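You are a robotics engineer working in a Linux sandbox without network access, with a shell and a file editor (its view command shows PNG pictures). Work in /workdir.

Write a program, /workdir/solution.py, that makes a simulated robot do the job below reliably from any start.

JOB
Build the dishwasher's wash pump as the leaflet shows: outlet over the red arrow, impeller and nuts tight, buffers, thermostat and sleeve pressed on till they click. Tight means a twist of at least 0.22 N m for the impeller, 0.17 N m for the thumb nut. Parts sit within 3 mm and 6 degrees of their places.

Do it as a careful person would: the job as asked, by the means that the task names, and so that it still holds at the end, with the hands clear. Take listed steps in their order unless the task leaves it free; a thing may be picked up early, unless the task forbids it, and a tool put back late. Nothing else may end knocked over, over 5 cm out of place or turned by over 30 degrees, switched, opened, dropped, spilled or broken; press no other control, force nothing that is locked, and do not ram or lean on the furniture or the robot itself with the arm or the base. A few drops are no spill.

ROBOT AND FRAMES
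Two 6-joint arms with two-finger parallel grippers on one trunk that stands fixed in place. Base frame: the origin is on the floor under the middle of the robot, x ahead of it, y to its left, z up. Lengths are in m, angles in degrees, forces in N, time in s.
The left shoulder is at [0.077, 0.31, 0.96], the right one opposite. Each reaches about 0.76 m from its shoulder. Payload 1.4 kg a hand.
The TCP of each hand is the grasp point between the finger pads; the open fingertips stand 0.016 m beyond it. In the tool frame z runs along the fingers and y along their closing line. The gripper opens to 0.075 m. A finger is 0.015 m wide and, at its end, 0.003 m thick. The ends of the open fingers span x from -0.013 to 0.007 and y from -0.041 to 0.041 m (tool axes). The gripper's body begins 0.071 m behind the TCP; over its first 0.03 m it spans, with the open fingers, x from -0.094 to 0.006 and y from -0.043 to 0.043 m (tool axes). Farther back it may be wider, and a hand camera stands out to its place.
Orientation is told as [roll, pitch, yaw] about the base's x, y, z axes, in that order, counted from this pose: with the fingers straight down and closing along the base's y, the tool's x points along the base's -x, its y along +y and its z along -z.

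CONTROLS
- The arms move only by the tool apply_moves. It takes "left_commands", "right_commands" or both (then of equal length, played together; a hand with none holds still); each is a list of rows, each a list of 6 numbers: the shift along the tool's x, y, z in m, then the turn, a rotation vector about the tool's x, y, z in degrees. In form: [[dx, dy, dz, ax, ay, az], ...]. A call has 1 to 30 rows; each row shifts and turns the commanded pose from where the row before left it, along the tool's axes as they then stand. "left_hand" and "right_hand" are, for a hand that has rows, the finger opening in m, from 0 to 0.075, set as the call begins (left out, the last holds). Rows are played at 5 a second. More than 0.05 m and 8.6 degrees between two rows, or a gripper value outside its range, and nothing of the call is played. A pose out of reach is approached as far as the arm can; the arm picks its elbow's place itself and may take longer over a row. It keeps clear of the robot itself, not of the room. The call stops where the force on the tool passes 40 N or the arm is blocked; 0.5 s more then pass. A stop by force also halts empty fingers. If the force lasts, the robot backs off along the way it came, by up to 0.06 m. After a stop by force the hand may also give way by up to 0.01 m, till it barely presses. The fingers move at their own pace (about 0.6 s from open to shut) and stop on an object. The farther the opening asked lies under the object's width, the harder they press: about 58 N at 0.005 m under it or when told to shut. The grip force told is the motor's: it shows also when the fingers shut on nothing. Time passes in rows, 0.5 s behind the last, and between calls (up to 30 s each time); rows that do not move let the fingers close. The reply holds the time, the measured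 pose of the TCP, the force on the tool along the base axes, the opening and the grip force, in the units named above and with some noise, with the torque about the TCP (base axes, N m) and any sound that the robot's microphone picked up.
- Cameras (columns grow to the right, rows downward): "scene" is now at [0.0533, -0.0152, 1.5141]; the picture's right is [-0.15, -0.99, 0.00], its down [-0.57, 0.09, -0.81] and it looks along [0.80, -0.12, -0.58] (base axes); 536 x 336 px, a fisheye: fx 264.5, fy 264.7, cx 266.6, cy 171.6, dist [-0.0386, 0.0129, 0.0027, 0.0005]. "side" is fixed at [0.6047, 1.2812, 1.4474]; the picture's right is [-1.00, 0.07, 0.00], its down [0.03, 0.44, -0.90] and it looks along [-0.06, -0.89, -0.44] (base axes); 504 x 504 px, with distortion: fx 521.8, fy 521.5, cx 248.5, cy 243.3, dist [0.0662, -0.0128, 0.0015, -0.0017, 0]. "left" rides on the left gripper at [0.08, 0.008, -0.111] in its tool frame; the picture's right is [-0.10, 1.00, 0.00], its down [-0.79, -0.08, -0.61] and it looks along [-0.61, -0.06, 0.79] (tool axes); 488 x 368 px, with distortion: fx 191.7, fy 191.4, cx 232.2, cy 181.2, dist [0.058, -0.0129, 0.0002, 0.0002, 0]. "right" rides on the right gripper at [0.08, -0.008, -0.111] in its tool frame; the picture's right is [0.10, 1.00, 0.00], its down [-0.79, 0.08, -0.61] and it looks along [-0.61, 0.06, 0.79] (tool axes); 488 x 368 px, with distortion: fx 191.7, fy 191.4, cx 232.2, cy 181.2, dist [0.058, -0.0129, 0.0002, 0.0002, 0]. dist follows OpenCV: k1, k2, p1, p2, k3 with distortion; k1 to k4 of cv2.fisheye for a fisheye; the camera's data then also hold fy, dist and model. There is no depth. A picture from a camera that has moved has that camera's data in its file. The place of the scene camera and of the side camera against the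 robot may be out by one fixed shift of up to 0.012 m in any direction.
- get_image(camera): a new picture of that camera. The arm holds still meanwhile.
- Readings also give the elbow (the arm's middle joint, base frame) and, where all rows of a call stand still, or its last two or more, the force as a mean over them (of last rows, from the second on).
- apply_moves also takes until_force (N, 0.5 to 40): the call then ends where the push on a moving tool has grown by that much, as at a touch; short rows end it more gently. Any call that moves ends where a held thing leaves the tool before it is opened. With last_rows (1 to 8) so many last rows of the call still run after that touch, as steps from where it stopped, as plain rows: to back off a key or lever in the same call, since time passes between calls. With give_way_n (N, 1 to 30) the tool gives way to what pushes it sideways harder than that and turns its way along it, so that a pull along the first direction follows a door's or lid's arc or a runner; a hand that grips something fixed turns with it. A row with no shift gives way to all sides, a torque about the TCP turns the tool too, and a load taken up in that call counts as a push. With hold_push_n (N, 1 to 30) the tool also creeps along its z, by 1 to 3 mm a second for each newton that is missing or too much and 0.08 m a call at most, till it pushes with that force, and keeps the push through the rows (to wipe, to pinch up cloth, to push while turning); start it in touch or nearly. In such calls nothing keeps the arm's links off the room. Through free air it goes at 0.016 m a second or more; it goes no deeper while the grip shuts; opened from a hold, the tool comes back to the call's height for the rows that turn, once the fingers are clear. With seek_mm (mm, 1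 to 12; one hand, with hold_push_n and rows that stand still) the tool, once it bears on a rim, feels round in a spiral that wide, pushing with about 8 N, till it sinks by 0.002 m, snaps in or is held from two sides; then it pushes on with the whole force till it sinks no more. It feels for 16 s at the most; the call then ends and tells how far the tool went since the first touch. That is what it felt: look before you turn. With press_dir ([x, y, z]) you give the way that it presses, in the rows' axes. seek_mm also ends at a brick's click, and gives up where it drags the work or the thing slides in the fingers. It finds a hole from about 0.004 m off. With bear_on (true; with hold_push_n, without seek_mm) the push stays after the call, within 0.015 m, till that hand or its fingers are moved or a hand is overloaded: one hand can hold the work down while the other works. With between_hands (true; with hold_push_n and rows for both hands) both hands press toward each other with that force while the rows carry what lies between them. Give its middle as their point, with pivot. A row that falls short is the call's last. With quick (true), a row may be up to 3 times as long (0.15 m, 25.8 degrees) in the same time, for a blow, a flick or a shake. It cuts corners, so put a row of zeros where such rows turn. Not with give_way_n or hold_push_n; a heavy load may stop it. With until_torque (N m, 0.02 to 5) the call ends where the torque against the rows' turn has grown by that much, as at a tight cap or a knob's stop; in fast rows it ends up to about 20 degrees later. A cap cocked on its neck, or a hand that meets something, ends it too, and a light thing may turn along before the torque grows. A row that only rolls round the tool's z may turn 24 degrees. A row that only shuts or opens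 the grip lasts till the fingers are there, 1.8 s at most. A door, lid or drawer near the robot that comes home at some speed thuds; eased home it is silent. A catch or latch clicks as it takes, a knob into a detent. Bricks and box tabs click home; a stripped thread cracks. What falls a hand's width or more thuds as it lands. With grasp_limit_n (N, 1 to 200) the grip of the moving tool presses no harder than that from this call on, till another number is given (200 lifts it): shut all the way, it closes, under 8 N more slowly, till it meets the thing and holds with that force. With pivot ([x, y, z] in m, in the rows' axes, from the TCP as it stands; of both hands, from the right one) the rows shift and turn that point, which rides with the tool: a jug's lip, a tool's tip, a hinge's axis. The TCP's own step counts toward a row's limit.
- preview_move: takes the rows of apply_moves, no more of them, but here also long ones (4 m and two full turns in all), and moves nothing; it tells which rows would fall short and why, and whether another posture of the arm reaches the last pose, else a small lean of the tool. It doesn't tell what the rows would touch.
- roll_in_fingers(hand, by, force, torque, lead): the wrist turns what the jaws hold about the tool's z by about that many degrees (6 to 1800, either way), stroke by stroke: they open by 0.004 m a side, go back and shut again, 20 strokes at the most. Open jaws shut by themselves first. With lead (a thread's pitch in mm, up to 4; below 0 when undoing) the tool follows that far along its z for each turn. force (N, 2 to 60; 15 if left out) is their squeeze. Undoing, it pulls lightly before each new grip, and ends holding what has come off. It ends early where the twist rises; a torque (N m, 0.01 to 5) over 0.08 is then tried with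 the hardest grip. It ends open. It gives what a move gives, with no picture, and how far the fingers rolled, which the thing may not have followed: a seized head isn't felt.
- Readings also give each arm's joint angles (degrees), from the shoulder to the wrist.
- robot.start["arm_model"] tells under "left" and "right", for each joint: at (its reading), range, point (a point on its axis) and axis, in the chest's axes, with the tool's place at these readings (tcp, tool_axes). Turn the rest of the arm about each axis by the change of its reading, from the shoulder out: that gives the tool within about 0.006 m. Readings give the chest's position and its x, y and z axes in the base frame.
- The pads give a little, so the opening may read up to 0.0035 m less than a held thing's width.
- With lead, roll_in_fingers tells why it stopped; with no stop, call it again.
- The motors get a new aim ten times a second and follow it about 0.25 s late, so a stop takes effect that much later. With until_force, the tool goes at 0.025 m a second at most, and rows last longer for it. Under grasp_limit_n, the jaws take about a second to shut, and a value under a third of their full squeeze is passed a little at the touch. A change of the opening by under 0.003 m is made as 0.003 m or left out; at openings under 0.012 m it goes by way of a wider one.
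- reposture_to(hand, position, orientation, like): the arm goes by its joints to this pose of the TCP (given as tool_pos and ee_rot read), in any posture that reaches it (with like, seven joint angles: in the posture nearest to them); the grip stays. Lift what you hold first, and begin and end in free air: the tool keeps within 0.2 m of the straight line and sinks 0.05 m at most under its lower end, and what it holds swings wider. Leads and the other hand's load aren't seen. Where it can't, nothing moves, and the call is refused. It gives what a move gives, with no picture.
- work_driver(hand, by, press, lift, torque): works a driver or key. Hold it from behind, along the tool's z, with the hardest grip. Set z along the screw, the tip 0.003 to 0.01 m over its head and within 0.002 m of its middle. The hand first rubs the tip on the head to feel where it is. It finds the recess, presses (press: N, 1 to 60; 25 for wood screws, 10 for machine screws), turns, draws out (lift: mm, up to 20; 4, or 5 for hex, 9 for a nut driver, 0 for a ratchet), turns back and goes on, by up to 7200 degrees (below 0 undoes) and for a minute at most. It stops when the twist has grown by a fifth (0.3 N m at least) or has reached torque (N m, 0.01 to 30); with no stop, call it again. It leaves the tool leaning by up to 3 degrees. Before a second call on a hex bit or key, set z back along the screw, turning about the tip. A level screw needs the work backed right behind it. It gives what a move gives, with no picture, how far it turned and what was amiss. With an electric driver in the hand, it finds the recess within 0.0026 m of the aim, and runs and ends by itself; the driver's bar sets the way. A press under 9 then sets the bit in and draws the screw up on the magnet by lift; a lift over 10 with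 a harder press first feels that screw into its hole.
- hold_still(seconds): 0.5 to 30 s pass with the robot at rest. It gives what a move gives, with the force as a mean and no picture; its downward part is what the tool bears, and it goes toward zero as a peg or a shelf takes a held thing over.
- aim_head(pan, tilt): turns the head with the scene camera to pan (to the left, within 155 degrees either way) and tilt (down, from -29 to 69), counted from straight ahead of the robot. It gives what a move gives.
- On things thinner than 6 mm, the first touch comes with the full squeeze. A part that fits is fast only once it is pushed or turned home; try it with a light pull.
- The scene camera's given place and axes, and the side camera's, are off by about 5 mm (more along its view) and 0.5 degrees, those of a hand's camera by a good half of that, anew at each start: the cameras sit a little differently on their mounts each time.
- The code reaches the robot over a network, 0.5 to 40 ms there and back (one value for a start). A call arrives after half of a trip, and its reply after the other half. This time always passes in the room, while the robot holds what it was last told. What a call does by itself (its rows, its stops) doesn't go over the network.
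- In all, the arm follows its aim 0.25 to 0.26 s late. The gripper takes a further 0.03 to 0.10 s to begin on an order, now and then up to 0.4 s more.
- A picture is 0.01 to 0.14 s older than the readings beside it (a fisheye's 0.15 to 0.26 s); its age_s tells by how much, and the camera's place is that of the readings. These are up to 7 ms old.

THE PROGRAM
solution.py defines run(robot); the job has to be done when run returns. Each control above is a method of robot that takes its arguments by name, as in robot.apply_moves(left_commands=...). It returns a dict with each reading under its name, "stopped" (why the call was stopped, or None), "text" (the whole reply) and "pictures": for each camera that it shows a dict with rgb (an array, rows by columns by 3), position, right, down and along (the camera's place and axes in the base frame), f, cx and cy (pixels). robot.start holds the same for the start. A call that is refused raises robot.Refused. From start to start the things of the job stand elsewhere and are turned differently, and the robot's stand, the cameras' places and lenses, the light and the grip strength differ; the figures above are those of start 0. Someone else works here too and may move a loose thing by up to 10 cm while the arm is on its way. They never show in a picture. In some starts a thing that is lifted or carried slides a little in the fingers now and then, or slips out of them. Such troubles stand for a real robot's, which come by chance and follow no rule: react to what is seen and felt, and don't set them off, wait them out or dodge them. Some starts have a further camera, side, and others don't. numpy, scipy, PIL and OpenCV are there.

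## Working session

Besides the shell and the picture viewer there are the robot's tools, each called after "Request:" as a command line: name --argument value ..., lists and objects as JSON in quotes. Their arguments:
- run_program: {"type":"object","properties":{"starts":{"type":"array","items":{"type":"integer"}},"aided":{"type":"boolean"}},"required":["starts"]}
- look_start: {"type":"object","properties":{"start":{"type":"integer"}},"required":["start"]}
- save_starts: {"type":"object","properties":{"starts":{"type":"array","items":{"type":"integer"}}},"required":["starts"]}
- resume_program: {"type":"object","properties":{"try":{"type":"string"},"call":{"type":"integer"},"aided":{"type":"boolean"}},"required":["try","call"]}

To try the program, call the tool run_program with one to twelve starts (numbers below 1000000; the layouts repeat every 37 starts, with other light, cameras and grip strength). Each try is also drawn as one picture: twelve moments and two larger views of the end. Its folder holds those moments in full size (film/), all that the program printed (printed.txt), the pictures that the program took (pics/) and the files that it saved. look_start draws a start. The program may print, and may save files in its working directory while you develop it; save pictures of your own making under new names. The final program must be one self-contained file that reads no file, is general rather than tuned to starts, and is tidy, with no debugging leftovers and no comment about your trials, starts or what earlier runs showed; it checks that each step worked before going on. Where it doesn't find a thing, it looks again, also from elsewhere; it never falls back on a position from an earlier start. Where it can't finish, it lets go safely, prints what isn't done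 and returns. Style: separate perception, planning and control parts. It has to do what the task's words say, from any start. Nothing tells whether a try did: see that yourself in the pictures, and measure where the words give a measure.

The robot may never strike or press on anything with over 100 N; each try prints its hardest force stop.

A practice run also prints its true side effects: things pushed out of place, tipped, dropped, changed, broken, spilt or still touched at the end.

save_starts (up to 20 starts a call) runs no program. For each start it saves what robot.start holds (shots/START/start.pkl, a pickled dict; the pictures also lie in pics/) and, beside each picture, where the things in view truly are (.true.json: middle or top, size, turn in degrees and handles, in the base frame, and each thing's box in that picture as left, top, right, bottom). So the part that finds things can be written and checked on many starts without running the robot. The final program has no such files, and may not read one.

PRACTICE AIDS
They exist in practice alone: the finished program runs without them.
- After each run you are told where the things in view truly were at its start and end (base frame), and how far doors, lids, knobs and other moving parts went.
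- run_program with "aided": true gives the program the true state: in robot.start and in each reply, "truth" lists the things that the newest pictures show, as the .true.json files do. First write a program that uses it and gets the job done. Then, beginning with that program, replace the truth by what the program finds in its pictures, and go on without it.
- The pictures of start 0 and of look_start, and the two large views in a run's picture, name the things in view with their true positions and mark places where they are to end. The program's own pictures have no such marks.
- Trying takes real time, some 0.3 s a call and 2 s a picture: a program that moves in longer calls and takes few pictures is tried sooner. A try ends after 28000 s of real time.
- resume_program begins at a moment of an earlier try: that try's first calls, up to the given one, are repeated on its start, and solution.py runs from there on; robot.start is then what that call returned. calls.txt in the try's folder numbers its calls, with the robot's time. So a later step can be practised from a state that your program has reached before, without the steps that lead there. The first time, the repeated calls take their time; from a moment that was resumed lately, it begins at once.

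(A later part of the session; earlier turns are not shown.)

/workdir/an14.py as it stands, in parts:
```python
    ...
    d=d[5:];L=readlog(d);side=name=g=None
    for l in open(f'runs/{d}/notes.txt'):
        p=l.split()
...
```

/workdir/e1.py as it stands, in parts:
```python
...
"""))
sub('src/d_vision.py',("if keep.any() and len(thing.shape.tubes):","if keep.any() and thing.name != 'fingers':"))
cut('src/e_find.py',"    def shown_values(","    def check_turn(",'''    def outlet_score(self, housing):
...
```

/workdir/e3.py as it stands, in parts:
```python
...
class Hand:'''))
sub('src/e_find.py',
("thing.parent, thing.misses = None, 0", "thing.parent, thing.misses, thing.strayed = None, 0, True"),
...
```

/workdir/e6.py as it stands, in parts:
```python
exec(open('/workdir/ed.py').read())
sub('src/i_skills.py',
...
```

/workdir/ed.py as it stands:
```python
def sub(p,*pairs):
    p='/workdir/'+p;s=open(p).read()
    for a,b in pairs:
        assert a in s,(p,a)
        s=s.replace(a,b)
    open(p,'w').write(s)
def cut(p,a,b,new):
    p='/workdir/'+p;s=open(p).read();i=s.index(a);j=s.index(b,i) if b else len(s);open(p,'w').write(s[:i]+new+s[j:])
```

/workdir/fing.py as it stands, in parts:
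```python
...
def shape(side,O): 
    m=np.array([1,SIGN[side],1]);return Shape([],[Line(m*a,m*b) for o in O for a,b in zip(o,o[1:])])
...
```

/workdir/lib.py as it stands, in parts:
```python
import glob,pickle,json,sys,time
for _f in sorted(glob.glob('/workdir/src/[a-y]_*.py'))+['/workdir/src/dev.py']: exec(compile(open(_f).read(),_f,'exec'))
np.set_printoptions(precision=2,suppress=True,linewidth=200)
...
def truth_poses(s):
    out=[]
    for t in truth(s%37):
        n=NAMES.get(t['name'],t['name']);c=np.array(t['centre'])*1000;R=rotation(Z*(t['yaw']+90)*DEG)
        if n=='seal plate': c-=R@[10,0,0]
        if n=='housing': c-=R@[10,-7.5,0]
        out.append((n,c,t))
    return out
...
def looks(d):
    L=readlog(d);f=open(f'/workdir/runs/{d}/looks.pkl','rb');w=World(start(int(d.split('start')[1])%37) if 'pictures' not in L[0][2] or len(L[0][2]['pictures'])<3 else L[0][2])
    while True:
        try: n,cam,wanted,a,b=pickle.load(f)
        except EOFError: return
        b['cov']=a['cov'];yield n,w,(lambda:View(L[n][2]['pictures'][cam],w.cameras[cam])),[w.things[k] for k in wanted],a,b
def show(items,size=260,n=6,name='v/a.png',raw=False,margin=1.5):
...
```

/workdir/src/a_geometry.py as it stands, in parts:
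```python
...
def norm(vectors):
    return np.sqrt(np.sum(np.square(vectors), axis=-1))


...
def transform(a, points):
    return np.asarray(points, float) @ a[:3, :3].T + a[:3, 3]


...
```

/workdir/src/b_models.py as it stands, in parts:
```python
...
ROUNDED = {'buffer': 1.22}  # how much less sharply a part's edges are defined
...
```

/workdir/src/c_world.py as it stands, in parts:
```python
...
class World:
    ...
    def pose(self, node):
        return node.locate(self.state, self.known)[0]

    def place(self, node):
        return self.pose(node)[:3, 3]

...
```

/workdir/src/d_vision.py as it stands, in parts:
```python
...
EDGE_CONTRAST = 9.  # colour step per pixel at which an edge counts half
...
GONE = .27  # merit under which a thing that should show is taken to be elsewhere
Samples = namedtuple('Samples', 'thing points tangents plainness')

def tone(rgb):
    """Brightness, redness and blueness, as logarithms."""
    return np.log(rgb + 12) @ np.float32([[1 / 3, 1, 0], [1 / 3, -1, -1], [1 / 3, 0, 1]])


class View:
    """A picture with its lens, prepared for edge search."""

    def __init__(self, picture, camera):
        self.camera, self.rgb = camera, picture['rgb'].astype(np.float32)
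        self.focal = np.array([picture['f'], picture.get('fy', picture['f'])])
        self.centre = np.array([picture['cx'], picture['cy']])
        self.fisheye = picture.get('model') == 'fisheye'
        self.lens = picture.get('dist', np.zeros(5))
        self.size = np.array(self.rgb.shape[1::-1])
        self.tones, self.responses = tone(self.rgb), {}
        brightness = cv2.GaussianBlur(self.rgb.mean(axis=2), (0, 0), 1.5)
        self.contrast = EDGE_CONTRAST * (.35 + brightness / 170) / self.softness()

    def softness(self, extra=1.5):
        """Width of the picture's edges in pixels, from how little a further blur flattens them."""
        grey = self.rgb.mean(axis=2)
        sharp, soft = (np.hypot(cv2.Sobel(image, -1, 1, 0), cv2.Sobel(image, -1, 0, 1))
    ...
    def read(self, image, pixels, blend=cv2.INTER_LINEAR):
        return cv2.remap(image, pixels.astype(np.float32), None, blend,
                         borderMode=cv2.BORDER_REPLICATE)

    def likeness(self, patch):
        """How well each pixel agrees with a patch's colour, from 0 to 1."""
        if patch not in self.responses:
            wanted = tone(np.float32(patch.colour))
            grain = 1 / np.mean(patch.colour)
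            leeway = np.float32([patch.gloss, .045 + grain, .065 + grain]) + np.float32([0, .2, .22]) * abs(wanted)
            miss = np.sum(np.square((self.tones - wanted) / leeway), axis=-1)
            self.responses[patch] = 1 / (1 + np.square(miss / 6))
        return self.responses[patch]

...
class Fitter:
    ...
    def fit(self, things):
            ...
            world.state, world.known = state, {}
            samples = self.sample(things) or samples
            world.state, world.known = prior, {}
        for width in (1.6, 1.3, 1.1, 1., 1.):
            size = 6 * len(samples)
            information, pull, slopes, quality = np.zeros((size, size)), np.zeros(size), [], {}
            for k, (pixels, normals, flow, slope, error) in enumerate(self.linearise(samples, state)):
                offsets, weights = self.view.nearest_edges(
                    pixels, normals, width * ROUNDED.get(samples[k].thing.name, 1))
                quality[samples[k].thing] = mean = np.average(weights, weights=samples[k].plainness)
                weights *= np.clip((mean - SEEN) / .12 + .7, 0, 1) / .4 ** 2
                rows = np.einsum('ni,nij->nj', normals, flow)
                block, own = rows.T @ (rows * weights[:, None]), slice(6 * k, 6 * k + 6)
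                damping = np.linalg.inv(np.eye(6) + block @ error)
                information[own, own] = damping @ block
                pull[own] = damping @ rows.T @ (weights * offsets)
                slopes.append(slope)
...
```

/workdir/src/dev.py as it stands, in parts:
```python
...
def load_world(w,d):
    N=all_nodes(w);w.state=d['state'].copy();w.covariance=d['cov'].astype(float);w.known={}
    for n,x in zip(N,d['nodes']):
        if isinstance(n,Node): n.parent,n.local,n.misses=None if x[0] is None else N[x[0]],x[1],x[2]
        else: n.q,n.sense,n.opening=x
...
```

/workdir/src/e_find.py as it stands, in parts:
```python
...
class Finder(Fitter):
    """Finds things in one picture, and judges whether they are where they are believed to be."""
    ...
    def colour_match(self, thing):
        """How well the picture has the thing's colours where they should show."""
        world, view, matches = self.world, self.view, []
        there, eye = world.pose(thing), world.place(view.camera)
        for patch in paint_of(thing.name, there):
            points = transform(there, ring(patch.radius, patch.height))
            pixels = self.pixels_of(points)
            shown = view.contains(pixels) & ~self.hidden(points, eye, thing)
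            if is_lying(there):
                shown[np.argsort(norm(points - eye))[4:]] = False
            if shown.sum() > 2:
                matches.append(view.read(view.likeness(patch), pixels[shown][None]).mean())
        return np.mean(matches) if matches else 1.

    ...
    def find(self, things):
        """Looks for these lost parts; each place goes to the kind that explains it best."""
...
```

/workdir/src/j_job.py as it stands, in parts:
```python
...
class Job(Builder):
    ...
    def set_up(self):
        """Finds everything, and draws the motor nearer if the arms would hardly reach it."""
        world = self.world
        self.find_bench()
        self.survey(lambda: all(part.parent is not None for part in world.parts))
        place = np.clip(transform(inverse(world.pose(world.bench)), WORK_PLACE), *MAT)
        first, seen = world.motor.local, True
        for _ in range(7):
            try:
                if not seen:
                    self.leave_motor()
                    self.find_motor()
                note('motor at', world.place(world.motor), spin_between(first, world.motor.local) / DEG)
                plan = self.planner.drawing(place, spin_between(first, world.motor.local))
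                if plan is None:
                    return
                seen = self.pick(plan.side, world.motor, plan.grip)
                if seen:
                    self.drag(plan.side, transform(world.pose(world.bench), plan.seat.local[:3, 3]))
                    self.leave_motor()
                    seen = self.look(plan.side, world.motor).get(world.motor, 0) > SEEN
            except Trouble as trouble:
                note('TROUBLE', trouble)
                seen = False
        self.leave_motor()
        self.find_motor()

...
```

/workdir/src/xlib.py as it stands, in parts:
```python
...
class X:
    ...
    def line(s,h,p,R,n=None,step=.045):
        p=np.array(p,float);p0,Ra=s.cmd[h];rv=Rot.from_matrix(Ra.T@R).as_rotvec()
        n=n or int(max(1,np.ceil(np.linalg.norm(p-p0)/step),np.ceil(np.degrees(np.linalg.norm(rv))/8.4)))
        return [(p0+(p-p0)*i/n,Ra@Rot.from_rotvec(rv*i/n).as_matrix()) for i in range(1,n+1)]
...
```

```bash
cd /workdir; export OMP_NUM_THREADS=1 OPENBLAS_NUM_THREADS=1; cat > an17.py <<'EOF'
import pickle,numpy as np
np.set_printoptions(precision=2,suppress=True,linewidth=200)
O=pickle.load(open('tmp/q0.pkl','rb'))+pickle.load(open('tmp/q1.pkl','rb'))
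print(len(O))
soft=np.array([o[6] for o in O]);q=np.array([o[7] for o in O]);off=np.array([o[8][0] for o in O]);name=np.array([o[3] for o in O])
col=np.array([o[9] for o in O]);g=np.array([o[10] for o in O]);cm=np.array([o[11] for o in O]);med=np.array([o[12] for o in O]);cam=np.array([o[0]+o[2] for o in O]);where=np.array([o[4] for o in O])
bins=[.7,.85,.95,1.05,1.15,1.25,1.5]
for n in sorted(set(name)):
    s='%-12s'%n
    for a,b in zip(bins,bins[1:]):
        m=(name==n)&(soft>=a)&(soft<b)
        s+=' | %.2f %.2f %.2f'%(np.median(q[m,0]),np.median(q[m,2]),np.median(off[m])) if m.sum()>3 else ' |               '
    print(s)
print('colour: median miss, sd, after gripper balance sd, after picture-median sd; brightness percentiles; cm 10%')
for n in sorted(set(name)):
    m=(name==n)&np.isfinite(col[:,0])&(q[:,0]>.35)&~np.array([o[5] for o in O])
    if m.sum()<5: continue
    mad=lambda x:1.48*np.median(abs(x-np.median(x,0)),0)
    print('%-12s'%n,m.sum(),np.median(col[m],0).round(2),mad(col[m])[1:].round(3),mad(col[m]-g[m])[1:].round(3),mad(col[m]-med[m])[1:].round(3),np.percentile(col[m,0],[3,10,50,90,97]),np.percentile(cm[m],[3,10,50]))
print('per camera')
for c in sorted(set(cam)):
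    m=(cam==c);mm=m&np.isfinite(col[:,0])&np.isin(name,['buffer','seal plate','housing','seal seat','capacitor','heater tube','impeller'])
    print(c,'soft %.2f'%np.median(soft[m]),'q %.2f'%np.median(q[m,0]),'grip',np.median(g[m],0),g[m].std(0),'parts',np.median(col[mm],0),'pic',np.median(med[m],0))
EOF
python an17.py
```

```text
2726
buffer       | 0.57 0.62 0.25 | 0.56 0.62 0.23 | 0.54 0.60 0.23 | 0.52 0.58 0.22 | 0.48 0.55 0.23 | 0.43 0.50 0.26
capacitor    | 0.60 0.66 0.19 | 0.58 0.64 0.19 | 0.55 0.62 0.19 | 0.48 0.55 0.19 | 0.49 0.56 0.20 | 0.47 0.55 0.23
clamp ring   | 0.74 0.80 0.22 | 0.68 0.74 0.21 | 0.67 0.74 0.21 |                | 0.53 0.63 0.22 |               
gasket       | 0.66 0.73 0.29 | 0.64 0.71 0.27 | 0.61 0.68 0.26 | 0.56 0.64 0.25 | 0.56 0.65 0.23 | 0.62 0.68 0.23
guide ring   | 0.68 0.74 0.26 | 0.60 0.68 0.24 | 0.59 0.66 0.24 | 0.60 0.67 0.23 | 0.55 0.63 0.23 | 0.43 0.52 0.24
heater tube  | 0.69 0.75 0.31 | 0.64 0.72 0.27 | 0.65 0.72 0.26 | 0.63 0.71 0.26 | 0.62 0.70 0.23 | 0.54 0.61 0.26
housing      | 0.56 0.62 0.17 | 0.53 0.60 0.16 | 0.51 0.58 0.19 | 0.47 0.54 0.17 | 0.47 0.54 0.16 | 0.42 0.49 0.16
impeller     | 0.67 0.73 0.24 | 0.65 0.71 0.22 | 0.61 0.68 0.24 | 0.57 0.64 0.23 | 0.51 0.60 0.23 | 0.52 0.59 0.23
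nut          | 0.65 0.73 0.23 | 0.64 0.71 0.22 | 0.63 0.70 0.22 | 0.62 0.69 0.22 | 0.57 0.64 0.21 | 0.59 0.66 0.20
seal plate   | 0.67 0.72 0.22 | 0.67 0.71 0.21 | 0.62 0.68 0.21 | 0.63 0.68 0.21 | 0.57 0.64 0.20 | 0.53 0.61 0.21
seal seat    | 0.60 0.68 0.26 | 0.62 0.69 0.23 | 0.57 0.67 0.22 | 0.53 0.62 0.19 | 0.50 0.58 0.23 |               
sleeve       | 0.67 0.72 0.13 | 0.63 0.69 0.19 | 0.64 0.70 0.18 | 0.59 0.66 0.18 | 0.51 0.59 0.15 |               
slinger      | 0.51 0.55 0.22 | 0.53 0.60 0.20 | 0.48 0.56 0.24 | 0.62 0.69 0.22 | 0.38 0.47 0.23 | 0.38 0.45 0.25
spring seal  | 0.69 0.76 0.26 | 0.62 0.70 0.24 | 0.59 0.66 0.23 | 0.65 0.72 0.22 | 0.56 0.62 0.24 |               
thermostat   | 0.73 0.77 0.20 | 0.70 0.76 0.21 | 0.68 0.74 0.23 | 0.63 0.70 0.21 | 0.61 0.68 0.19 | 0.53 0.61 0.25
colour: median miss, sd, after gripper balance sd, after picture-median sd; brightness percentiles; cm 10%
buffer       304 [-0.72  0.02 -0.06] [0.04 0.04] [0.03 0.05] [0.04 0.07] [-1.71 -1.56 -0.72 -0.12  0.04] [0.03 0.05 0.45]
capacitor    127 [-0.76  0.01 -0.  ] [0.05 0.05] [0.04 0.05] [0.05 0.06] [-1.53 -1.45 -0.76 -0.09  0.08] [0.17 0.27 0.54]
clamp ring   59 [-0.25 -0.02  0.05] [0.05 0.11] [0.04 0.07] [0.02 0.05] [-0.96 -0.81 -0.25  0.09  0.26] [0.3  0.52 0.74]
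gasket       299 [-0.2   0.17 -0.09] [0.07 0.06] [0.07 0.06] [0.07 0.06] [-0.74 -0.59 -0.2   0.06  0.18] [0.51 0.6  0.78]
guide ring   153 [-0.1   0.02 -0.  ] [0.09 0.08] [0.08 0.06] [0.09 0.06] [-0.76 -0.44 -0.1   0.25  0.53] [0.26 0.41 0.82]
heater tube  143 [-0.12  0.02 -0.02] [0.04 0.04] [0.03 0.03] [0.03 0.04] [-0.62 -0.51 -0.12  0.06  0.15] [0.55 0.63 0.89]
housing      137 [-0.3  -0.   -0.01] [0.03 0.03] [0.02 0.04] [0.03 0.02] [-1.   -0.89 -0.3  -0.11  0.07] [0.41 0.47 0.73]
impeller     162 [-0.45  0.04 -0.04] [0.04 0.06] [0.04 0.07] [0.04 0.08] [-0.87 -0.78 -0.45  0.01  0.11] [0.37 0.45 0.66]
nut          531 [-0.24  0.    0.19] [0.08 0.15] [0.07 0.16] [0.08 0.15] [-1.22 -1.   -0.24  0.47  0.76] [0.21 0.41 0.84]
seal plate   125 [-0.15  0.02 -0.02] [0.03 0.03] [0.03 0.03] [0.02 0.04] [-0.76 -0.6  -0.15  0.05  0.12] [0.53 0.62 0.83]
seal seat    123 [-0.39  0.04 -0.04] [0.04 0.03] [0.03 0.03] [0.03 0.05] [-0.99 -0.79 -0.39 -0.05  0.04] [0.07 0.18 0.5 ]
sleeve       94 [-0.49  0.    0.02] [0.04 0.03] [0.01 0.02] [0.03 0.03] [-0.67 -0.64 -0.49 -0.29 -0.21] [0.74 0.76 0.85]
slinger      117 [-0.36  0.01  0.  ] [0.04 0.03] [0.03 0.03] [0.04 0.05] [-0.75 -0.69 -0.36  0.04  0.23] [0.56 0.66 0.87]
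spring seal  150 [-0.33  0.01  0.02] [0.04 0.05] [0.03 0.04] [0.04 0.05] [-1.27 -0.93 -0.33  0.31  0.47] [0.18 0.36 0.81]
thermostat   67 [-0.57  0.06 -0.04] [0.14 0.08] [0.13 0.07] [0.19 0.07] [-1.28 -0.98 -0.57 -0.05  0.06] [0.31 0.36 0.49]
per camera
017_start38left soft 0.95 q 0.63 grip [ 3.3  -0.01 -0.04] [0.14 0.02 0.02] parts [-0.53 -0.06 -0.  ] pic [ 4.29  0.   -0.09]
017_start38right soft 0.95 q 0.61 grip [ 3.26  0.11 -0.1 ] [0.18 0.01 0.01] parts [-0.72  0.03 -0.06] pic [ 4.41  0.12 -0.16]
017_start43left soft 1.15 q 0.54 grip [ 3.46  0.   -0.06] [0.18 0.01 0.02] parts [-0.57 -0.05 -0.  ] pic [ 4.43  0.   -0.11]
017_start43right soft 0.79 q 0.66 grip [ 3.48  0.03 -0.06] [0.16 0.01 0.01] parts [-0.31 -0.03 -0.01] pic [ 4.64  0.03 -0.11]
017_start44left soft 0.85 q 0.64 grip [ 3.59  0.11 -0.12] [0.1  0.02 0.03] parts [-0.46  0.03 -0.05] pic [ 4.47  0.09 -0.15]
017_start44right soft 0.86 q 0.62 grip [ 3.3   0.09 -0.1 ] [0.11 0.02 0.02] parts [-0.32  0.02 -0.05] pic [ 4.4   0.1  -0.14]
017_start46left soft 0.98 q 0.62 grip [ 3.56  0.11 -0.13] [0.15 0.02 0.03] parts [-0.32  0.04 -0.06] pic [ 4.46  0.1  -0.16]
017_start46right soft 0.97 q 0.59 grip [ 3.37  0.11 -0.14] [0.19 0.02 0.03] parts [-0.61  0.04 -0.08] pic [ 4.46  0.12 -0.18]
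017_start47left soft 1.05 q 0.57 grip [ 3.62  0.06 -0.08] [0.16 0.01 0.03] parts [-0.36 -0.   -0.01] pic [ 4.43  0.06 -0.12]
017_start47right soft 0.95 q 0.59 grip [ 3.38  0.08 -0.09] [0.22 0.01 0.02] parts [-0.53  0.01 -0.04] pic [ 4.42  0.08 -0.13]
017_start51left soft 0.91 q 0.62 grip [ 3.51  0.08 -0.13] [0.11 0.02 0.03] parts [-0.31  0.   -0.05] pic [ 4.39  0.07 -0.17]
017_start51right soft 1.01 q 0.59 grip [ 3.55  0.14 -0.14] [0.22 0.02 0.03] parts [-0.6   0.08 -0.09] pic [ 4.47  0.15 -0.18]
017_start57left soft 0.92 q 0.59 grip [ 3.58  0.1  -0.11] [0.12 0.01 0.01] parts [-0.19  0.04 -0.03] pic [ 4.46  0.1  -0.14]
017_start57right soft 1.00 q 0.53 grip [ 3.3   0.05 -0.07] [0.18 0.01 0.02] parts [-0.74 -0.01 -0.02] pic [ 4.38  0.08 -0.13]
017_start59left soft 1.00 q 0.60 grip [ 3.79  0.07 -0.07] [0.13 0.01 0.02] parts [-0.03 -0.    0.02] pic [ 4.66  0.05 -0.08]
017_start59right soft 0.98 q 0.56 grip [ 3.45  0.12 -0.11] [0.11 0.01 0.02] parts [-0.63  0.07 -0.04] pic [ 4.59  0.13 -0.12]
017_start60left soft 1.06 q 0.62 grip [ 3.66  0.12 -0.12] [0.16 0.02 0.02] parts [-0.23  0.03 -0.05] pic [ 4.49  0.1  -0.15]
017_start60right soft 0.96 q 0.61 grip [ 3.39  0.09 -0.1 ] [0.16 0.01 0.02] parts [-0.62  0.02 -0.06] pic [ 4.55  0.09 -0.15]
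017_start68left soft 0.83 q 0.67 grip [ 3.66  0.13 -0.14] [0.13 0.01 0.02] parts [-0.29  0.06 -0.08] pic [ 4.42  0.12 -0.17]
017_start68right soft 0.92 q 0.57 grip [ 3.43  0.1  -0.11] [0.11 0.01 0.02] parts [-0.38  0.02 -0.06] pic [ 4.48  0.1  -0.15]
017_start70left soft 0.93 q 0.64 grip [ 3.47  0.12 -0.1 ] [0.11 0.01 0.02] parts [-0.4   0.04 -0.02] pic [ 4.45  0.11 -0.13]
017_start70right soft 0.89 q 0.59 grip [ 3.35  0.11 -0.09] [0.15 0.01 0.01] parts [-0.57  0.03 -0.02] pic [ 4.42  0.12 -0.14]
024_start100left soft 0.97 q 0.59 grip [ 3.64  0.08 -0.11] [0.13 0.01 0.02] parts [-0.27  0.02 -0.05] pic [ 4.41  0.09 -0.15]
024_start100right soft 0.92 q 0.58 grip [ 3.16  0.09 -0.1 ] [0.15 0.01 0.02] parts [-0.63  0.01 -0.04] pic [ 4.25  0.09 -0.15]
024_start101left soft 0.90 q 0.62 grip [ 3.56  0.11 -0.11] [0.15 0.01 0.02] parts [-0.35  0.03 -0.05] pic [ 4.56  0.1  -0.15]
024_start101right soft 1.05 q 0.59 grip [ 3.48  0.15 -0.11] [0.15 0.01 0.01] parts [-0.39  0.08 -0.05] pic [ 4.51  0.15 -0.16]
024_start102left soft 0.87 q 0.64 grip [ 3.54  0.15 -0.12] [0.14 0.02 0.03] parts [-0.35  0.06 -0.05] pic [ 4.45  0.13 -0.14]
024_start102right soft 1.25 q 0.51 grip [ 3.35  0.11 -0.09] [0.22 0.02 0.02] parts [-0.3   0.05 -0.04] pic [ 4.62  0.12 -0.13]
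024_start104left soft 0.81 q 0.65 grip [ 3.54  0.13 -0.13] [0.1  0.01 0.03] parts [-0.33  0.05 -0.06] pic [ 4.5   0.11 -0.16]
024_start104right soft 0.96 q 0.61 grip [ 3.7   0.09 -0.1 ] [0.18 0.01 0.02] parts [-0.    0.01 -0.02] pic [ 4.88  0.06 -0.12]
024_start106left soft 0.96 q 0.63 grip [ 3.51  0.05 -0.07] [0.15 0.01 0.03] parts [-0.19 -0.01 -0.  ] pic [ 4.33  0.06 -0.11]
024_start106right soft 0.78 q 0.63 grip [ 3.16  0.05 -0.07] [0.17 0.01 0.02] parts [-0.41  0.   -0.02] pic [ 4.33  0.08 -0.12]
024_start108left soft 1.21 q 0.54 grip [ 3.63  0.1  -0.08] [0.13 0.01 0.02] parts [-0.31  0.03 -0.01] pic [ 4.46  0.09 -0.11]
024_start108right soft 0.78 q 0.64 grip [ 3.28  0.05 -0.07] [0.15 0.02 0.02] parts [-0.69 -0.01 -0.02] pic [ 4.41  0.07 -0.12]
024_start87left soft 1.17 q 0.52 grip [ 3.35  0.08 -0.07] [0.05 0.01 0.01] parts [-0.76  0.03 -0.07] pic [ 3.94  0.12 -0.11]
024_start87right soft 1.33 q 0.43 grip [ 3.85  0.16 -0.11] [0.16 0.01 0.03] parts [-0.17  0.1  -0.09] pic [ 4.54  0.17 -0.22]
024_start91left soft 1.03 q 0.56 grip [ 3.61  0.06 -0.08] [0.12 0.01 0.02] parts [-0.66  0.   -0.03] pic [ 4.38  0.05 -0.12]
024_start91right soft 1.30 q 0.58 grip [ 3.25  0.08 -0.08] [0.16 0.01 0.02] parts [-0.73  0.   -0.01] pic [ 4.34  0.1  -0.13]
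024_start92left soft 0.90 q 0.66 grip [ 3.81  0.1  -0.1 ] [0.15 0.01 0.04] parts [ 0.04  0.01 -0.  ] pic [ 4.68  0.08 -0.12]
024_start92right soft 1.02 q 0.59 grip [ 3.45  0.1  -0.11] [0.16 0.02 0.02] parts [-0.64  0.03 -0.08] pic [ 4.59  0.1  -0.16]
024_start93left soft 1.27 q 0.47 grip [ 3.4   0.04 -0.05] [0.17 0.01 0.01] parts [-0.99 -0.05  0.05] pic [ 4.29  0.06 -0.1 ]
024_start93right soft 0.92 q 0.52 grip [ 3.4   0.08 -0.07] [0.08 0.02 0.02] parts [-0.72 -0.01  0.01] pic [ 4.22  0.08 -0.08]
024_start98left soft 1.20 q 0.57 grip [ 3.89  0.1  -0.08] [0.18 0.01 0.02] parts [-0.07  0.02  0.  ] pic [ 4.63  0.1  -0.11]
024_start98right soft 1.15 q 0.55 grip [ 3.74  0.13 -0.08] [0.19 0.01 0.03] parts [-0.32  0.05 -0.02] pic [ 4.61  0.12 -0.12]
024_start99left soft 1.04 q 0.58 grip [ 3.72  0.1  -0.09] [0.15 0.02 0.03] parts [-0.18  0.03 -0.02] pic [ 4.51  0.1  -0.13]
024_start99right soft 1.16 q 0.53 grip [ 3.46  0.08 -0.09] [0.19 0.01 0.02] parts [-0.54  0.   -0.01] pic [ 4.44  0.1  -0.14]
```

```bash
cd /workdir; export OMP_NUM_THREADS=1 OPENBLAS_NUM_THREADS=1; cp -r src src_old6; cat > an18.py <<'EOF'
# replay of the survey looks: which parts are found where
import sys,glob
src=sys.argv[1]
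exec(open('lib.py').read().replace('/workdir/src/[a-y]','/workdir/'+src+'/[a-y]'))
tot=np.zeros(3,int)
for d in sys.argv[2:]:
    s=int(d.split('start')[1]);T=truth_poses(s);c=0;line=[];extra=[]
    first=int([l for l in open(f'runs/{d}/notes.txt') if 'motor at' in l][0].split()[0])
    for k,w,v,wanted,a,b in looks(d):
        if k>first or c>=8: break
        c+=1;load_world(w,b)
        for p in w.parts: p.parent=None;p.mirages=[];p.fallen=False
        w.known={};v=v();F=Finder(w,v);F.find(list(w.parts));good=bad=0
        for p in w.parts:
            if p.parent is None: continue
            m=transform(w.pose(p),p.shape.middle)
            if p.name in('buffer','sleeve'): extra.append((p.name[0],int(m[0]),int(m[1])));tot[2]+=1;continue
            e=min([norm((m-c_)[:2]) for n,c_,t in T if n==p.name],default=999)
            if e<25: good+=1
            else: bad+=1;extra.append(('BAD '+p.name,int(m[0]),int(m[1])))
        line.append(f'{v.camera.name[0]}{good}');tot[:2]+=(good,bad)
    groups=[]
    for e in extra:
        for g in groups:
            if g[0]==e[0] and abs(g[1]-e[1])+abs(g[2]-e[2])<25: g[3]+=1;break
        else: groups.append([*e,1])
    print(d,' '.join(line),sorted(map(tuple,groups)),flush=True)
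print(tot)
EOF
python - <<'EOF'
exec(open('/workdir/ed.py').read())
sub('src/d_vision.py',
("""class View:
""",'''def likeness(tones, patch, shade=0.):
    """How well tones agree with a patch's colour, from 0 to 1; it may lie in so deep a shade."""
    wanted, grain = tone(np.float32(patch.colour)), 1 / np.mean(patch.colour)
    leeway = np.float32([patch.gloss, .045 + grain, .065 + grain]) + np.float32([0, .2, .22]) * abs(wanted)
    miss = tones - wanted
    miss[..., 0] -= np.clip(miss[..., 0], -shade, 0)
    return 1 / (1 + np.square(np.sum(np.square(miss / leeway), axis=-1) / 6))


class View:
'''),
("""        self.tones, self.responses = tone(self.rgb), {}
        brightness = cv2.GaussianBlur(self.rgb.mean(axis=2), (0, 0), 1.5)
        self.contrast = EDGE_CONTRAST * (.35 + brightness / 170) / self.softness()
""","""        self.tones, self.responses = tone(self.rgb), {}
        if isinstance(camera.parent, Hand):
            self.tones[..., 1:] -= np.median(self.tones[GRIPPER_PIXELS], axis=(0, 1))[1:] - GRIPPER_TINT
        brightness, softness = cv2.GaussianBlur(self.rgb.mean(axis=2), (0, 0), 1.5), self.softness()
        self.contrast = EDGE_CONTRAST * (.35 + brightness / 170) / softness
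        self.vagueness = 1 + .7 * np.clip(softness - .95, 0, .5)
"""),
('''        """How well each pixel agrees with a patch's colour, from 0 to 1."""
        if patch not in self.responses:
            wanted = tone(np.float32(patch.colour))
            grain = 1 / np.mean(patch.colour)
            leeway = np.float32([patch.gloss, .045 + grain, .065 + grain]) + np.float32([0, .2, .22]) * abs(wanted)
            miss = np.sum(np.square((self.tones - wanted) / leeway), axis=-1)
            self.responses[patch] = 1 / (1 + np.square(miss / 6))
''','''        if patch not in self.responses:
            self.responses[patch] = likeness(self.tones, patch)
'''),
("pixels, normals, width * ROUNDED.get(samples[k].thing.name, 1))","pixels, normals, width * ROUNDED.get(samples[k].thing.name, 1) * self.view.vagueness)"),
("Samples = namedtuple(","""# Where a hand's camera shows its own gripper, whose redness and blueness tell the colour cast.
GRIPPER_PIXELS, GRIPPER_TINT = np.s_[-60:-15, 200:285], (.07, -.07)
Samples = namedtuple("""))
sub('src/e_find.py',
('''        """How well the picture has the thing's colours where they should show."""
        world, view, matches = self.world, self.view, []
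        there, eye = world.pose(thing), world.place(view.camera)
''','''        """How well the picture has the thing's colours where they should show. A gripper close
        over it casts a shade."""
        world, view, matches = self.world, self.view, []
        there, eye = world.pose(thing), world.place(view.camera)
        reach = min(norm(world.place(hand) - transform(there, thing.shape.middle)) for hand in world.hands.values())
        shade = np.clip((90 - reach) / 60, 0, 1.1)
'''),
("matches.append(view.read(view.likeness(patch), pixels[shown][None]).mean())","matches.append(likeness(view.read(view.tones, pixels[shown][None]), patch, shade).mean())"))
EOF
cat > an15.py <<'EOF'
from lib import *
for d in ('024_start87','024_start93','024_start104','017_start38'):
  for k,w,v,wanted,a,b in looks(d):
    if k in range(100,108):
        v=v();print(d,k,v.camera.name,np.median(tone(v.rgb)[GRIPPER_PIXELS],axis=(0,1)),v.vagueness,v.tones.dtype)
    if k>108:break
EOF
python an15.py
R="024_start87 024_start91 024_start102 024_start93 024_start98 024_start99 024_start108 024_start101 017_start43 017_start38 017_start51"
(python an18.py src_old6 $R > o0.txt & python an18.py src $R > o1.txt; wait) 2>&1 | tail; cat o0.txt; cat o1.txt
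```

```text
024_start87 102 left [ 3.55  0.1  -0.09] 1.1180865 float32
024_start87 104 right [ 3.33  0.17 -0.13] 1.2518283 float32
024_start87 106 right [ 3.31  0.17 -0.13] 1.2636751 float32
024_start93 107 left [ 3.22  0.   -0.03] 1.2285169 float32
017_start38 101 left [ 3.14 -0.05  0.03] 1.0 float32
017_start38 102 right [ 3.19  0.09 -0.09] 1.0158613 float32
017_start38 105 left [ 3.09 -0.05  0.03] 1.0 float32
017_start38 106 right [ 3.13  0.1  -0.09] 1.0089295 float32
Traceback (most recent call last):
  File "/workdir/an18.py", line 8, in <module>
    first=int([l for l in open(f'runs/{d}/notes.txt') if 'motor at' in l][0].split()[0])
              ~~~~~~~~~~~~~~~~~~~~~~~~~~~~~~~~~~~~~~~~~~~~~~~~~~~~~~~~~~~^^^
IndexError: list index out of range
Traceback (most recent call last):
  File "/workdir/an18.py", line 8, in <module>
    first=int([l for l in open(f'runs/{d}/notes.txt') if 'motor at' in l][0].split()[0])
              ~~~~~~~~~~~~~~~~~~~~~~~~~~~~~~~~~~~~~~~~~~~~~~~~~~~~~~~~~~~^^^
IndexError: list index out of range
024_start87 l7 r4 l3 r2 l6 r3 l5 r4 [('BAD slinger', 651, -270, 1), ('BAD slinger', 662, -198, 2), ('BAD spring seal', 399, -240, 1), ('BAD spring seal', 588, -266, 2), ('BAD spring seal', 596, -249, 1), ('s', 617, -358, 2)]
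024_start91 l8 r5 l3 r2 l5 r3 l6 r3 [('BAD slinger', 541, -104, 1), ('BAD spring seal', 644, -207, 2), ('b', 385, -227, 1), ('b', 480, -173, 1), ('b', 642, 423, 1), ('s', 684, -385, 3)]
024_start102 l8 r6 l3 r3 [('BAD slinger', 484, -54, 1), ('BAD spring seal', 581, -161, 2), ('b', 489, -377, 1), ('b', 622, -130, 1), ('s', 606, -256, 2)]
024_start93 l7 r6 l3 r2 [('BAD thermostat', 509, -282, 1), ('b', 433, -475, 1), ('b', 544, -287, 2), ('s', 684, -473, 1)]
024_start98 l8 r5 l3 r3 l6 r4 [('BAD slinger', 495, -110, 1), ('BAD spring seal', 592, -214, 2), ('BAD spring seal', 605, -196, 1), ('b', 378, -284, 2), ('b', 541, -426, 2), ('s', 627, -304, 1)]
024_start99 l8 r7 l3 r2 [('BAD slinger', 482, -102, 1), ('BAD slinger', 585, -206, 1), ('b', 416, -429, 1), ('s', 614, -302, 1)]
024_start108 l8 r7 l3 r3 l6 r6 [('b', 489, -167, 2), ('b', 663, -185, 1), ('s', 667, -300, 1), ('s', 706, -163, 1)]
024_start101 l8 r6 l3 r3 l6 r1 l5 r4 [('BAD spring seal', 464, -292, 1), ('BAD spring seal', 585, -259, 1), ('BAD spring seal', 600, -246, 1), ('b', 461, -351, 3), ('b', 464, -293, 1), ('s', 616, -352, 2)]
024_start87 l7 r6 l3 r2 l6 r4 l5 r5 [('BAD slinger', 490, -162, 1), ('BAD slinger', 651, -270, 1), ('BAD slinger', 657, -188, 1), ('BAD spring seal', 581, -264, 1), ('BAD spring seal', 596, -250, 1), ('b', 395, -248, 3), ('b', 461, -358, 3), ('b', 544, 357, 1), ('b', 624, 365, 1), ('s', 618, -358, 2)]
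024_start91 l8 r7 l3 r2 l5 r4 l6 r5 [('BAD slinger', 540, -104, 1), ('BAD slinger', 650, -138, 1), ('BAD spring seal', 394, -225, 1), ('BAD spring seal', 643, -207, 2), ('b', 384, -226, 1), ('b', 479, -173, 2), ('b', 642, 423, 1), ('s', 682, -386, 3)]
024_start102 l8 r6 l3 r3 [('BAD slinger', 485, -53, 1), ('BAD slinger', 634, -77, 1), ('BAD spring seal', 583, -160, 2), ('b', 490, -377, 1), ('b', 659, 342, 1), ('s', 609, -256, 2)]
024_start93 l7 r6 l3 r2 [('BAD thermostat', 508, -284, 1), ('BAD thermostat', 655, 156, 1), ('b', 435, -477, 1), ('b', 544, -288, 2), ('s', 684, -473, 1)]
024_start98 l7 r5 l3 r3 l6 r4 [('BAD slinger', 494, -110, 1), ('BAD spring seal', 587, -212, 1), ('BAD spring seal', 605, -196, 1), ('b', 377, -283, 2), ('b', 540, -426, 2), ('s', 627, -304, 1)]
024_start99 l8 r7 l3 r2 [('BAD slinger', 482, -102, 1), ('BAD slinger', 585, -206, 1), ('BAD spring seal', 413, -182, 1), ('b', 417, -429, 1), ('s', 615, -302, 1)]
024_start108 l8 r7 l3 r3 l6 r6 [('b', 489, -167, 2), ('b', 595, 379, 1), ('b', 664, -185, 1), ('s', 667, -300, 1), ('s', 706, -163, 1)]
024_start101 l8 r5 l3 r3 l6 r2 l5 r4 [('BAD slinger', 660, -185, 1), ('BAD slinger', 665, -255, 1), ('BAD spring seal', 585, -259, 1), ('BAD spring seal', 601, -246, 1), ('b', 462, -350, 3), ('b', 462, -292, 2), ('s', 617, -351, 2)]
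```

```bash
cd /workdir; cat x11.py; echo ------; cat x10.py; echo -----; head -30 x8.py; sed -n 20,45p src/a_geometry.py; grep -n "'nut'\|'seal seat'\|'slinger'\|tray" src/b_models.py | head -20
```

```text
def run(robot):
    robot=Rec(robot);job=Job(robot);w=DEV['world']=job.world;rig=job.rig
    try:
        job.find_bench();job.survey(lambda:all(p.parent is not None for p in w.parts))
        for t in w.parts:
            if t.parent: note(t.name,w.place(t),w.tray_margin(w.place(t)),tilt_of(t.local)/DEG)
        nut=min([t for t in w.parts if t.parent and t.shape.radius<13],key=lambda t:abs(w.tray_margin(w.place(t)))-tilt_of(t.local)/DEG*(t.name=='nut'))
        job.examine(nut)
        for k in range(3):
            plan=max(job.planner.picks(nut.name,w.pose(nut),grips_on(nut.name,w.pose(nut)),Obstacles(w,[nut])),key=lambda p:p.score,default=None) or job.planner.rescue(nut);side=plan.side
            note('plan',nut.name,side,tilt_of(-plan.grip)/DEG,(w.pose(nut)@plan.grip)[:3,1],plan.seat is not None)
            if job.pick(side,nut,plan.grip): break
            job.rise(side)
        start=job.tool(side)
        for h in (12,25):
            job.lift(side,h);note('lifted',rig.force(side),difference(job.tool(side),start)/np.repeat([1,DEG],3),w.hands[side].opening);job.look(side,nut)
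    except Exception: note(traceback.format_exc())
    note('END',time.time()-robot.t,time.process_time())
------
def run(robot):
    s=int(os.getcwd().split('start')[-1]);rnd=np.random.default_rng(s);job=Job(robot);rig=job.rig;w=job.world;out=[];shown=0
    for side in SIGN: rig.settle_aim(side)
    def rand_tool(side,y):
        return pose((rnd.uniform(300,480),y,rnd.uniform(930,1000)),hand_axes(rnd.uniform(-70,70)*DEG,rnd.uniform(0,55)*DEG)@rotation(Z*rnd.uniform(-70,70)*DEG))
    t0=time.time()
    for k in range(14):
        still=['left','right'][k%2];mover=OTHER[still];sg=SIGN[still]
        while True:
            a=rand_tool(still,sg*rnd.uniform(-10,120));b=rand_tool(mover,-sg*rnd.uniform(330,400));qa,ma=solve_joints(still,a);qb,mb=solve_joints(mover,b)
            if min(ma,mb)>10 and min(body_gap(still,qa),body_gap(mover,qb))>15 and gap_between(arm_balls(still,qa,75),arm_balls(mover,qb,75))>90: break
        try:
            for side,q in ((mover,qb),(still,qa)): rig.glide({side:job.planner.swing(side,rig.arms[side].q,q)},opening=[75,75,30,30][k%4])
        except Trouble as e: print('move',e);continue
        for j in range(45):
            for _ in range(300):
                c=rand_tool(mover,0);c[:3,3]=a[:3,3]+rnd.normal(size=3)*(50,40,50)+(-20,0,20)
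                if j%5==4: c[:3,3]=(rnd.uniform(150,260),-sg*rnd.uniform(60,450),rnd.uniform(745,900))
                qc,mc=solve_joints(mover,c)
                if mc>5: break
            else: continue
            arm=rig.arms[mover];Q=np.linspace(arm.aim,qc,200)
            g=np.array([min(gap_between(arm_balls(still,qa,50),arm_balls(mover,q,50)),body_gap(mover,q)+35) for q in Q[::4]])
            if g.min()>15: continue
            i0=4*max(int(np.argmax(g<75))-1,1);i1=4*int(np.argmax(g<15))+8
            path=list(np.linspace(arm.aim,Q[i0],6)[1:])+list(np.linspace(Q[i0],Q[min(i1,199)],25)[1:]);last=forward(mover,arm.aim);rows=[]
            for q in path:
                T=forward(mover,q);ch=inverse(last)@T;rows.append(np.r_[ch[:3,3]/1000,rotation_vector(ch[:3,:3])/DEG].tolist());last=T
            try: r=robot.preview_move(**{mover+'_commands':rows})
            except robot.Refused as e: print('refused',e);continue
            r.pop('pictures',None)
            if shown<3: print(r);shown+=1
            out.append(dict(mover=mover,still_q=rig.arms[still].q,still_aim=rig.arms[still].aim,path=path,reply=r,op={x:w.hands[x].opening for x in SIGN}))
        pickle.dump(out,open('prev.pkl','wb'))
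        try: rig.glide({still:job.planner.swing(still,rig.arms[still].q,solve_joints(still,job.parking(still))[0])})
        except Trouble as e: print('park',e)
    print(len(out),time.time()-t0)
-----
import json
_hold_for=hold_for
def tip(job,thing,goal,drop=0):
    global hold_for
    w,P=job.world,job.planner;there=w.pose(thing);ob=Obstacles(w,[thing]);hold_for=lambda n,t:TIPPED_HOLDS[n]
    try:
        picks=P.picks(thing.name,there,righting_grips(thing.name,there),ob);op=opening_for(TIPPED_HOLDS[thing.name])
        ways=sorted([(p.score/2-r,k,p,rel) for k,p in enumerate(picks) for r,rel in releases(thing.name,p.grip,op,[goal*DEG])[:1]],key=lambda x:-x[0])
        for sc,_,p,rel in ways[:30]:
            seat=P.setting_down(p.side,p.grip,op,raised(rel,drop),P.places_near_arm(p.side,thing,5),ob)[1]
            if seat: break
        else: raise Trouble('no tipping plan')
        note('TIP',thing.name,goal,drop,p.side,sc,'release tilt',tilt_of(seat.local)/DEG)
        if not job.pick(p.side,thing,p.grip): raise Trouble('tip pick')
    finally: hold_for=_hold_for
    job.lift(p.side,35);job.put_down(p.side,thing,seat)
def right(job,name,seat):
    w=job.world
    for _ in range(6):
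        job.survey(lambda: job.loose(name))
        thing,plan=job.choose(name,seat)
        if plan.seat.base is not w.bench: note('UPRIGHT',name,true_of(thing));return
        note('RIGHT',thing.name,plan.side,plan.score,'from',tilt_of(thing.local)/DEG,'to',tilt_of(plan.seat.local)/DEG)
        if not job.pick(plan.side,thing,plan.grip):
            job.rise(plan.side);job.look(plan.side,thing,seek=True);continue
        job.lift(plan.side,35);job.check_hold(plan.side,thing);w.loosen(thing,SLIDE);job.look(plan.side,thing)
        job.put_down(plan.side,thing,plan.seat)
def run(robot):
    robot=Rec(robot);job=Job(robot);w=DEV['world']=job.world;s=int(os.getcwd().split('start')[-1])
    todo=json.load(open('/workdir/todo.json'))[str(s)];seat=Seat(w.motor,pose((0,0,100)),10,10)

DEG = np.pi / 180
X, Y, Z = np.eye(3)
SIGN = {'left': 1, 'right': -1}
OTHER = {'left': 'right', 'right': 'left'}
FINGERS_DOWN = np.diag([-1., 1., -1.])
JOINT_AXES = (Z, Y, Y, Y, X, Z)
LINKS = np.array([(20, 0, 0), (0, 0, 264), (245, 0, 60), (0, 0, -74), (0, 0, 0), (-44, 0, -166.3)])
JOINT_LOW = np.array([-130, -85, -60, -176, -86, -116]) * DEG
JOINT_HIGH = np.array([130, 100, 84, -3, 86, 116]) * DEG
JOINT_ENDS = np.array([[-147, -87.4, -87.4, -177.4, -87.4, -117.4],
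                       [147, 117.4, 84.4, -2.6, 87.4, 117.4]]) * DEG  # no aim may lie beyond
STIFFNESS = np.array([1.25, 1.25, 1.25, .29, .29, .29]) / DEG  # N m per radian
STRETCH = 507.0  # from the shoulder to the wrist, with the elbow still a little bent


class Trouble(Exception):
    """A step did not work out."""


class Crowded(Trouble):
    """The robot found no room for a move."""


class Slipped(Trouble):
    """A held thing has left the fingers, or seems to have."""
139:TRAYS = {'left tray': (-6.5, 290.5, 0), 'right tray': (-6.5, -291., 0)}  # in the bench's frame
144:HOLDER = (-45.5, 31.)  # the thermostat's stand on the right tray
156:    'left tray': Shape([Tube(0, 20, TRAY_FLOOR, 12, '', 94.5, -72.5)], TRAY_OUTLINE, 1, ridges=TRAY_RIDGES),
157:    'right tray': Shape([Tube(4, 7, TRAY_FLOOR, 14, '', *HOLDER)], TRAY_OUTLINE, 1, ridges=TRAY_RIDGES),
170:    'slinger': Shape([Tube(4.5, 12, 0, 3, 'TBb'), Tube(4.5, 7.5, 3, 9, 'TtS')]),
175:    'seal seat': Shape([Tube(4.9, 10.5, 0, 8.2, 'TBbS'), Tube(4.9, 10.2, 8.2, 12.2, 'TtS')]),
189:    'nut': Shape([Tube(3.1, 12, 5, 14, 'TtBS'), Tube(3.1, 6.9, 0, 5, 'BbS')]),
202:    'slinger': [Patch(9.3, 3, BLACK, .4)],
204:    'seal seat': [Patch(7.2, 12, (238, 228, 218), .2)],
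211:    'nut': [Patch(8, 14, BRASS, .5)],
220:    'slinger': {180: [Patch(8.3, 0, BLACK, .4)]},
221:    'seal seat': {90: [Patch(10.5, 4, BLUE, .4), Patch(10.2, 10.3, WHITE)], 180: [Patch(7.7, 0, BLUE, .4)]},
224:    'nut': {90: [Patch(12, 9.5, BRASS, .5)], 180: [Patch(9.5, 5, BRASS, .5)]},
227:DULL = {'slinger': .25, 'sleeve': .25, 'housing': .5}  # how well edges show inside a dark part's outline
229:PARTS = list(PAINT) + ['buffer', 'nut', 'nut']
```

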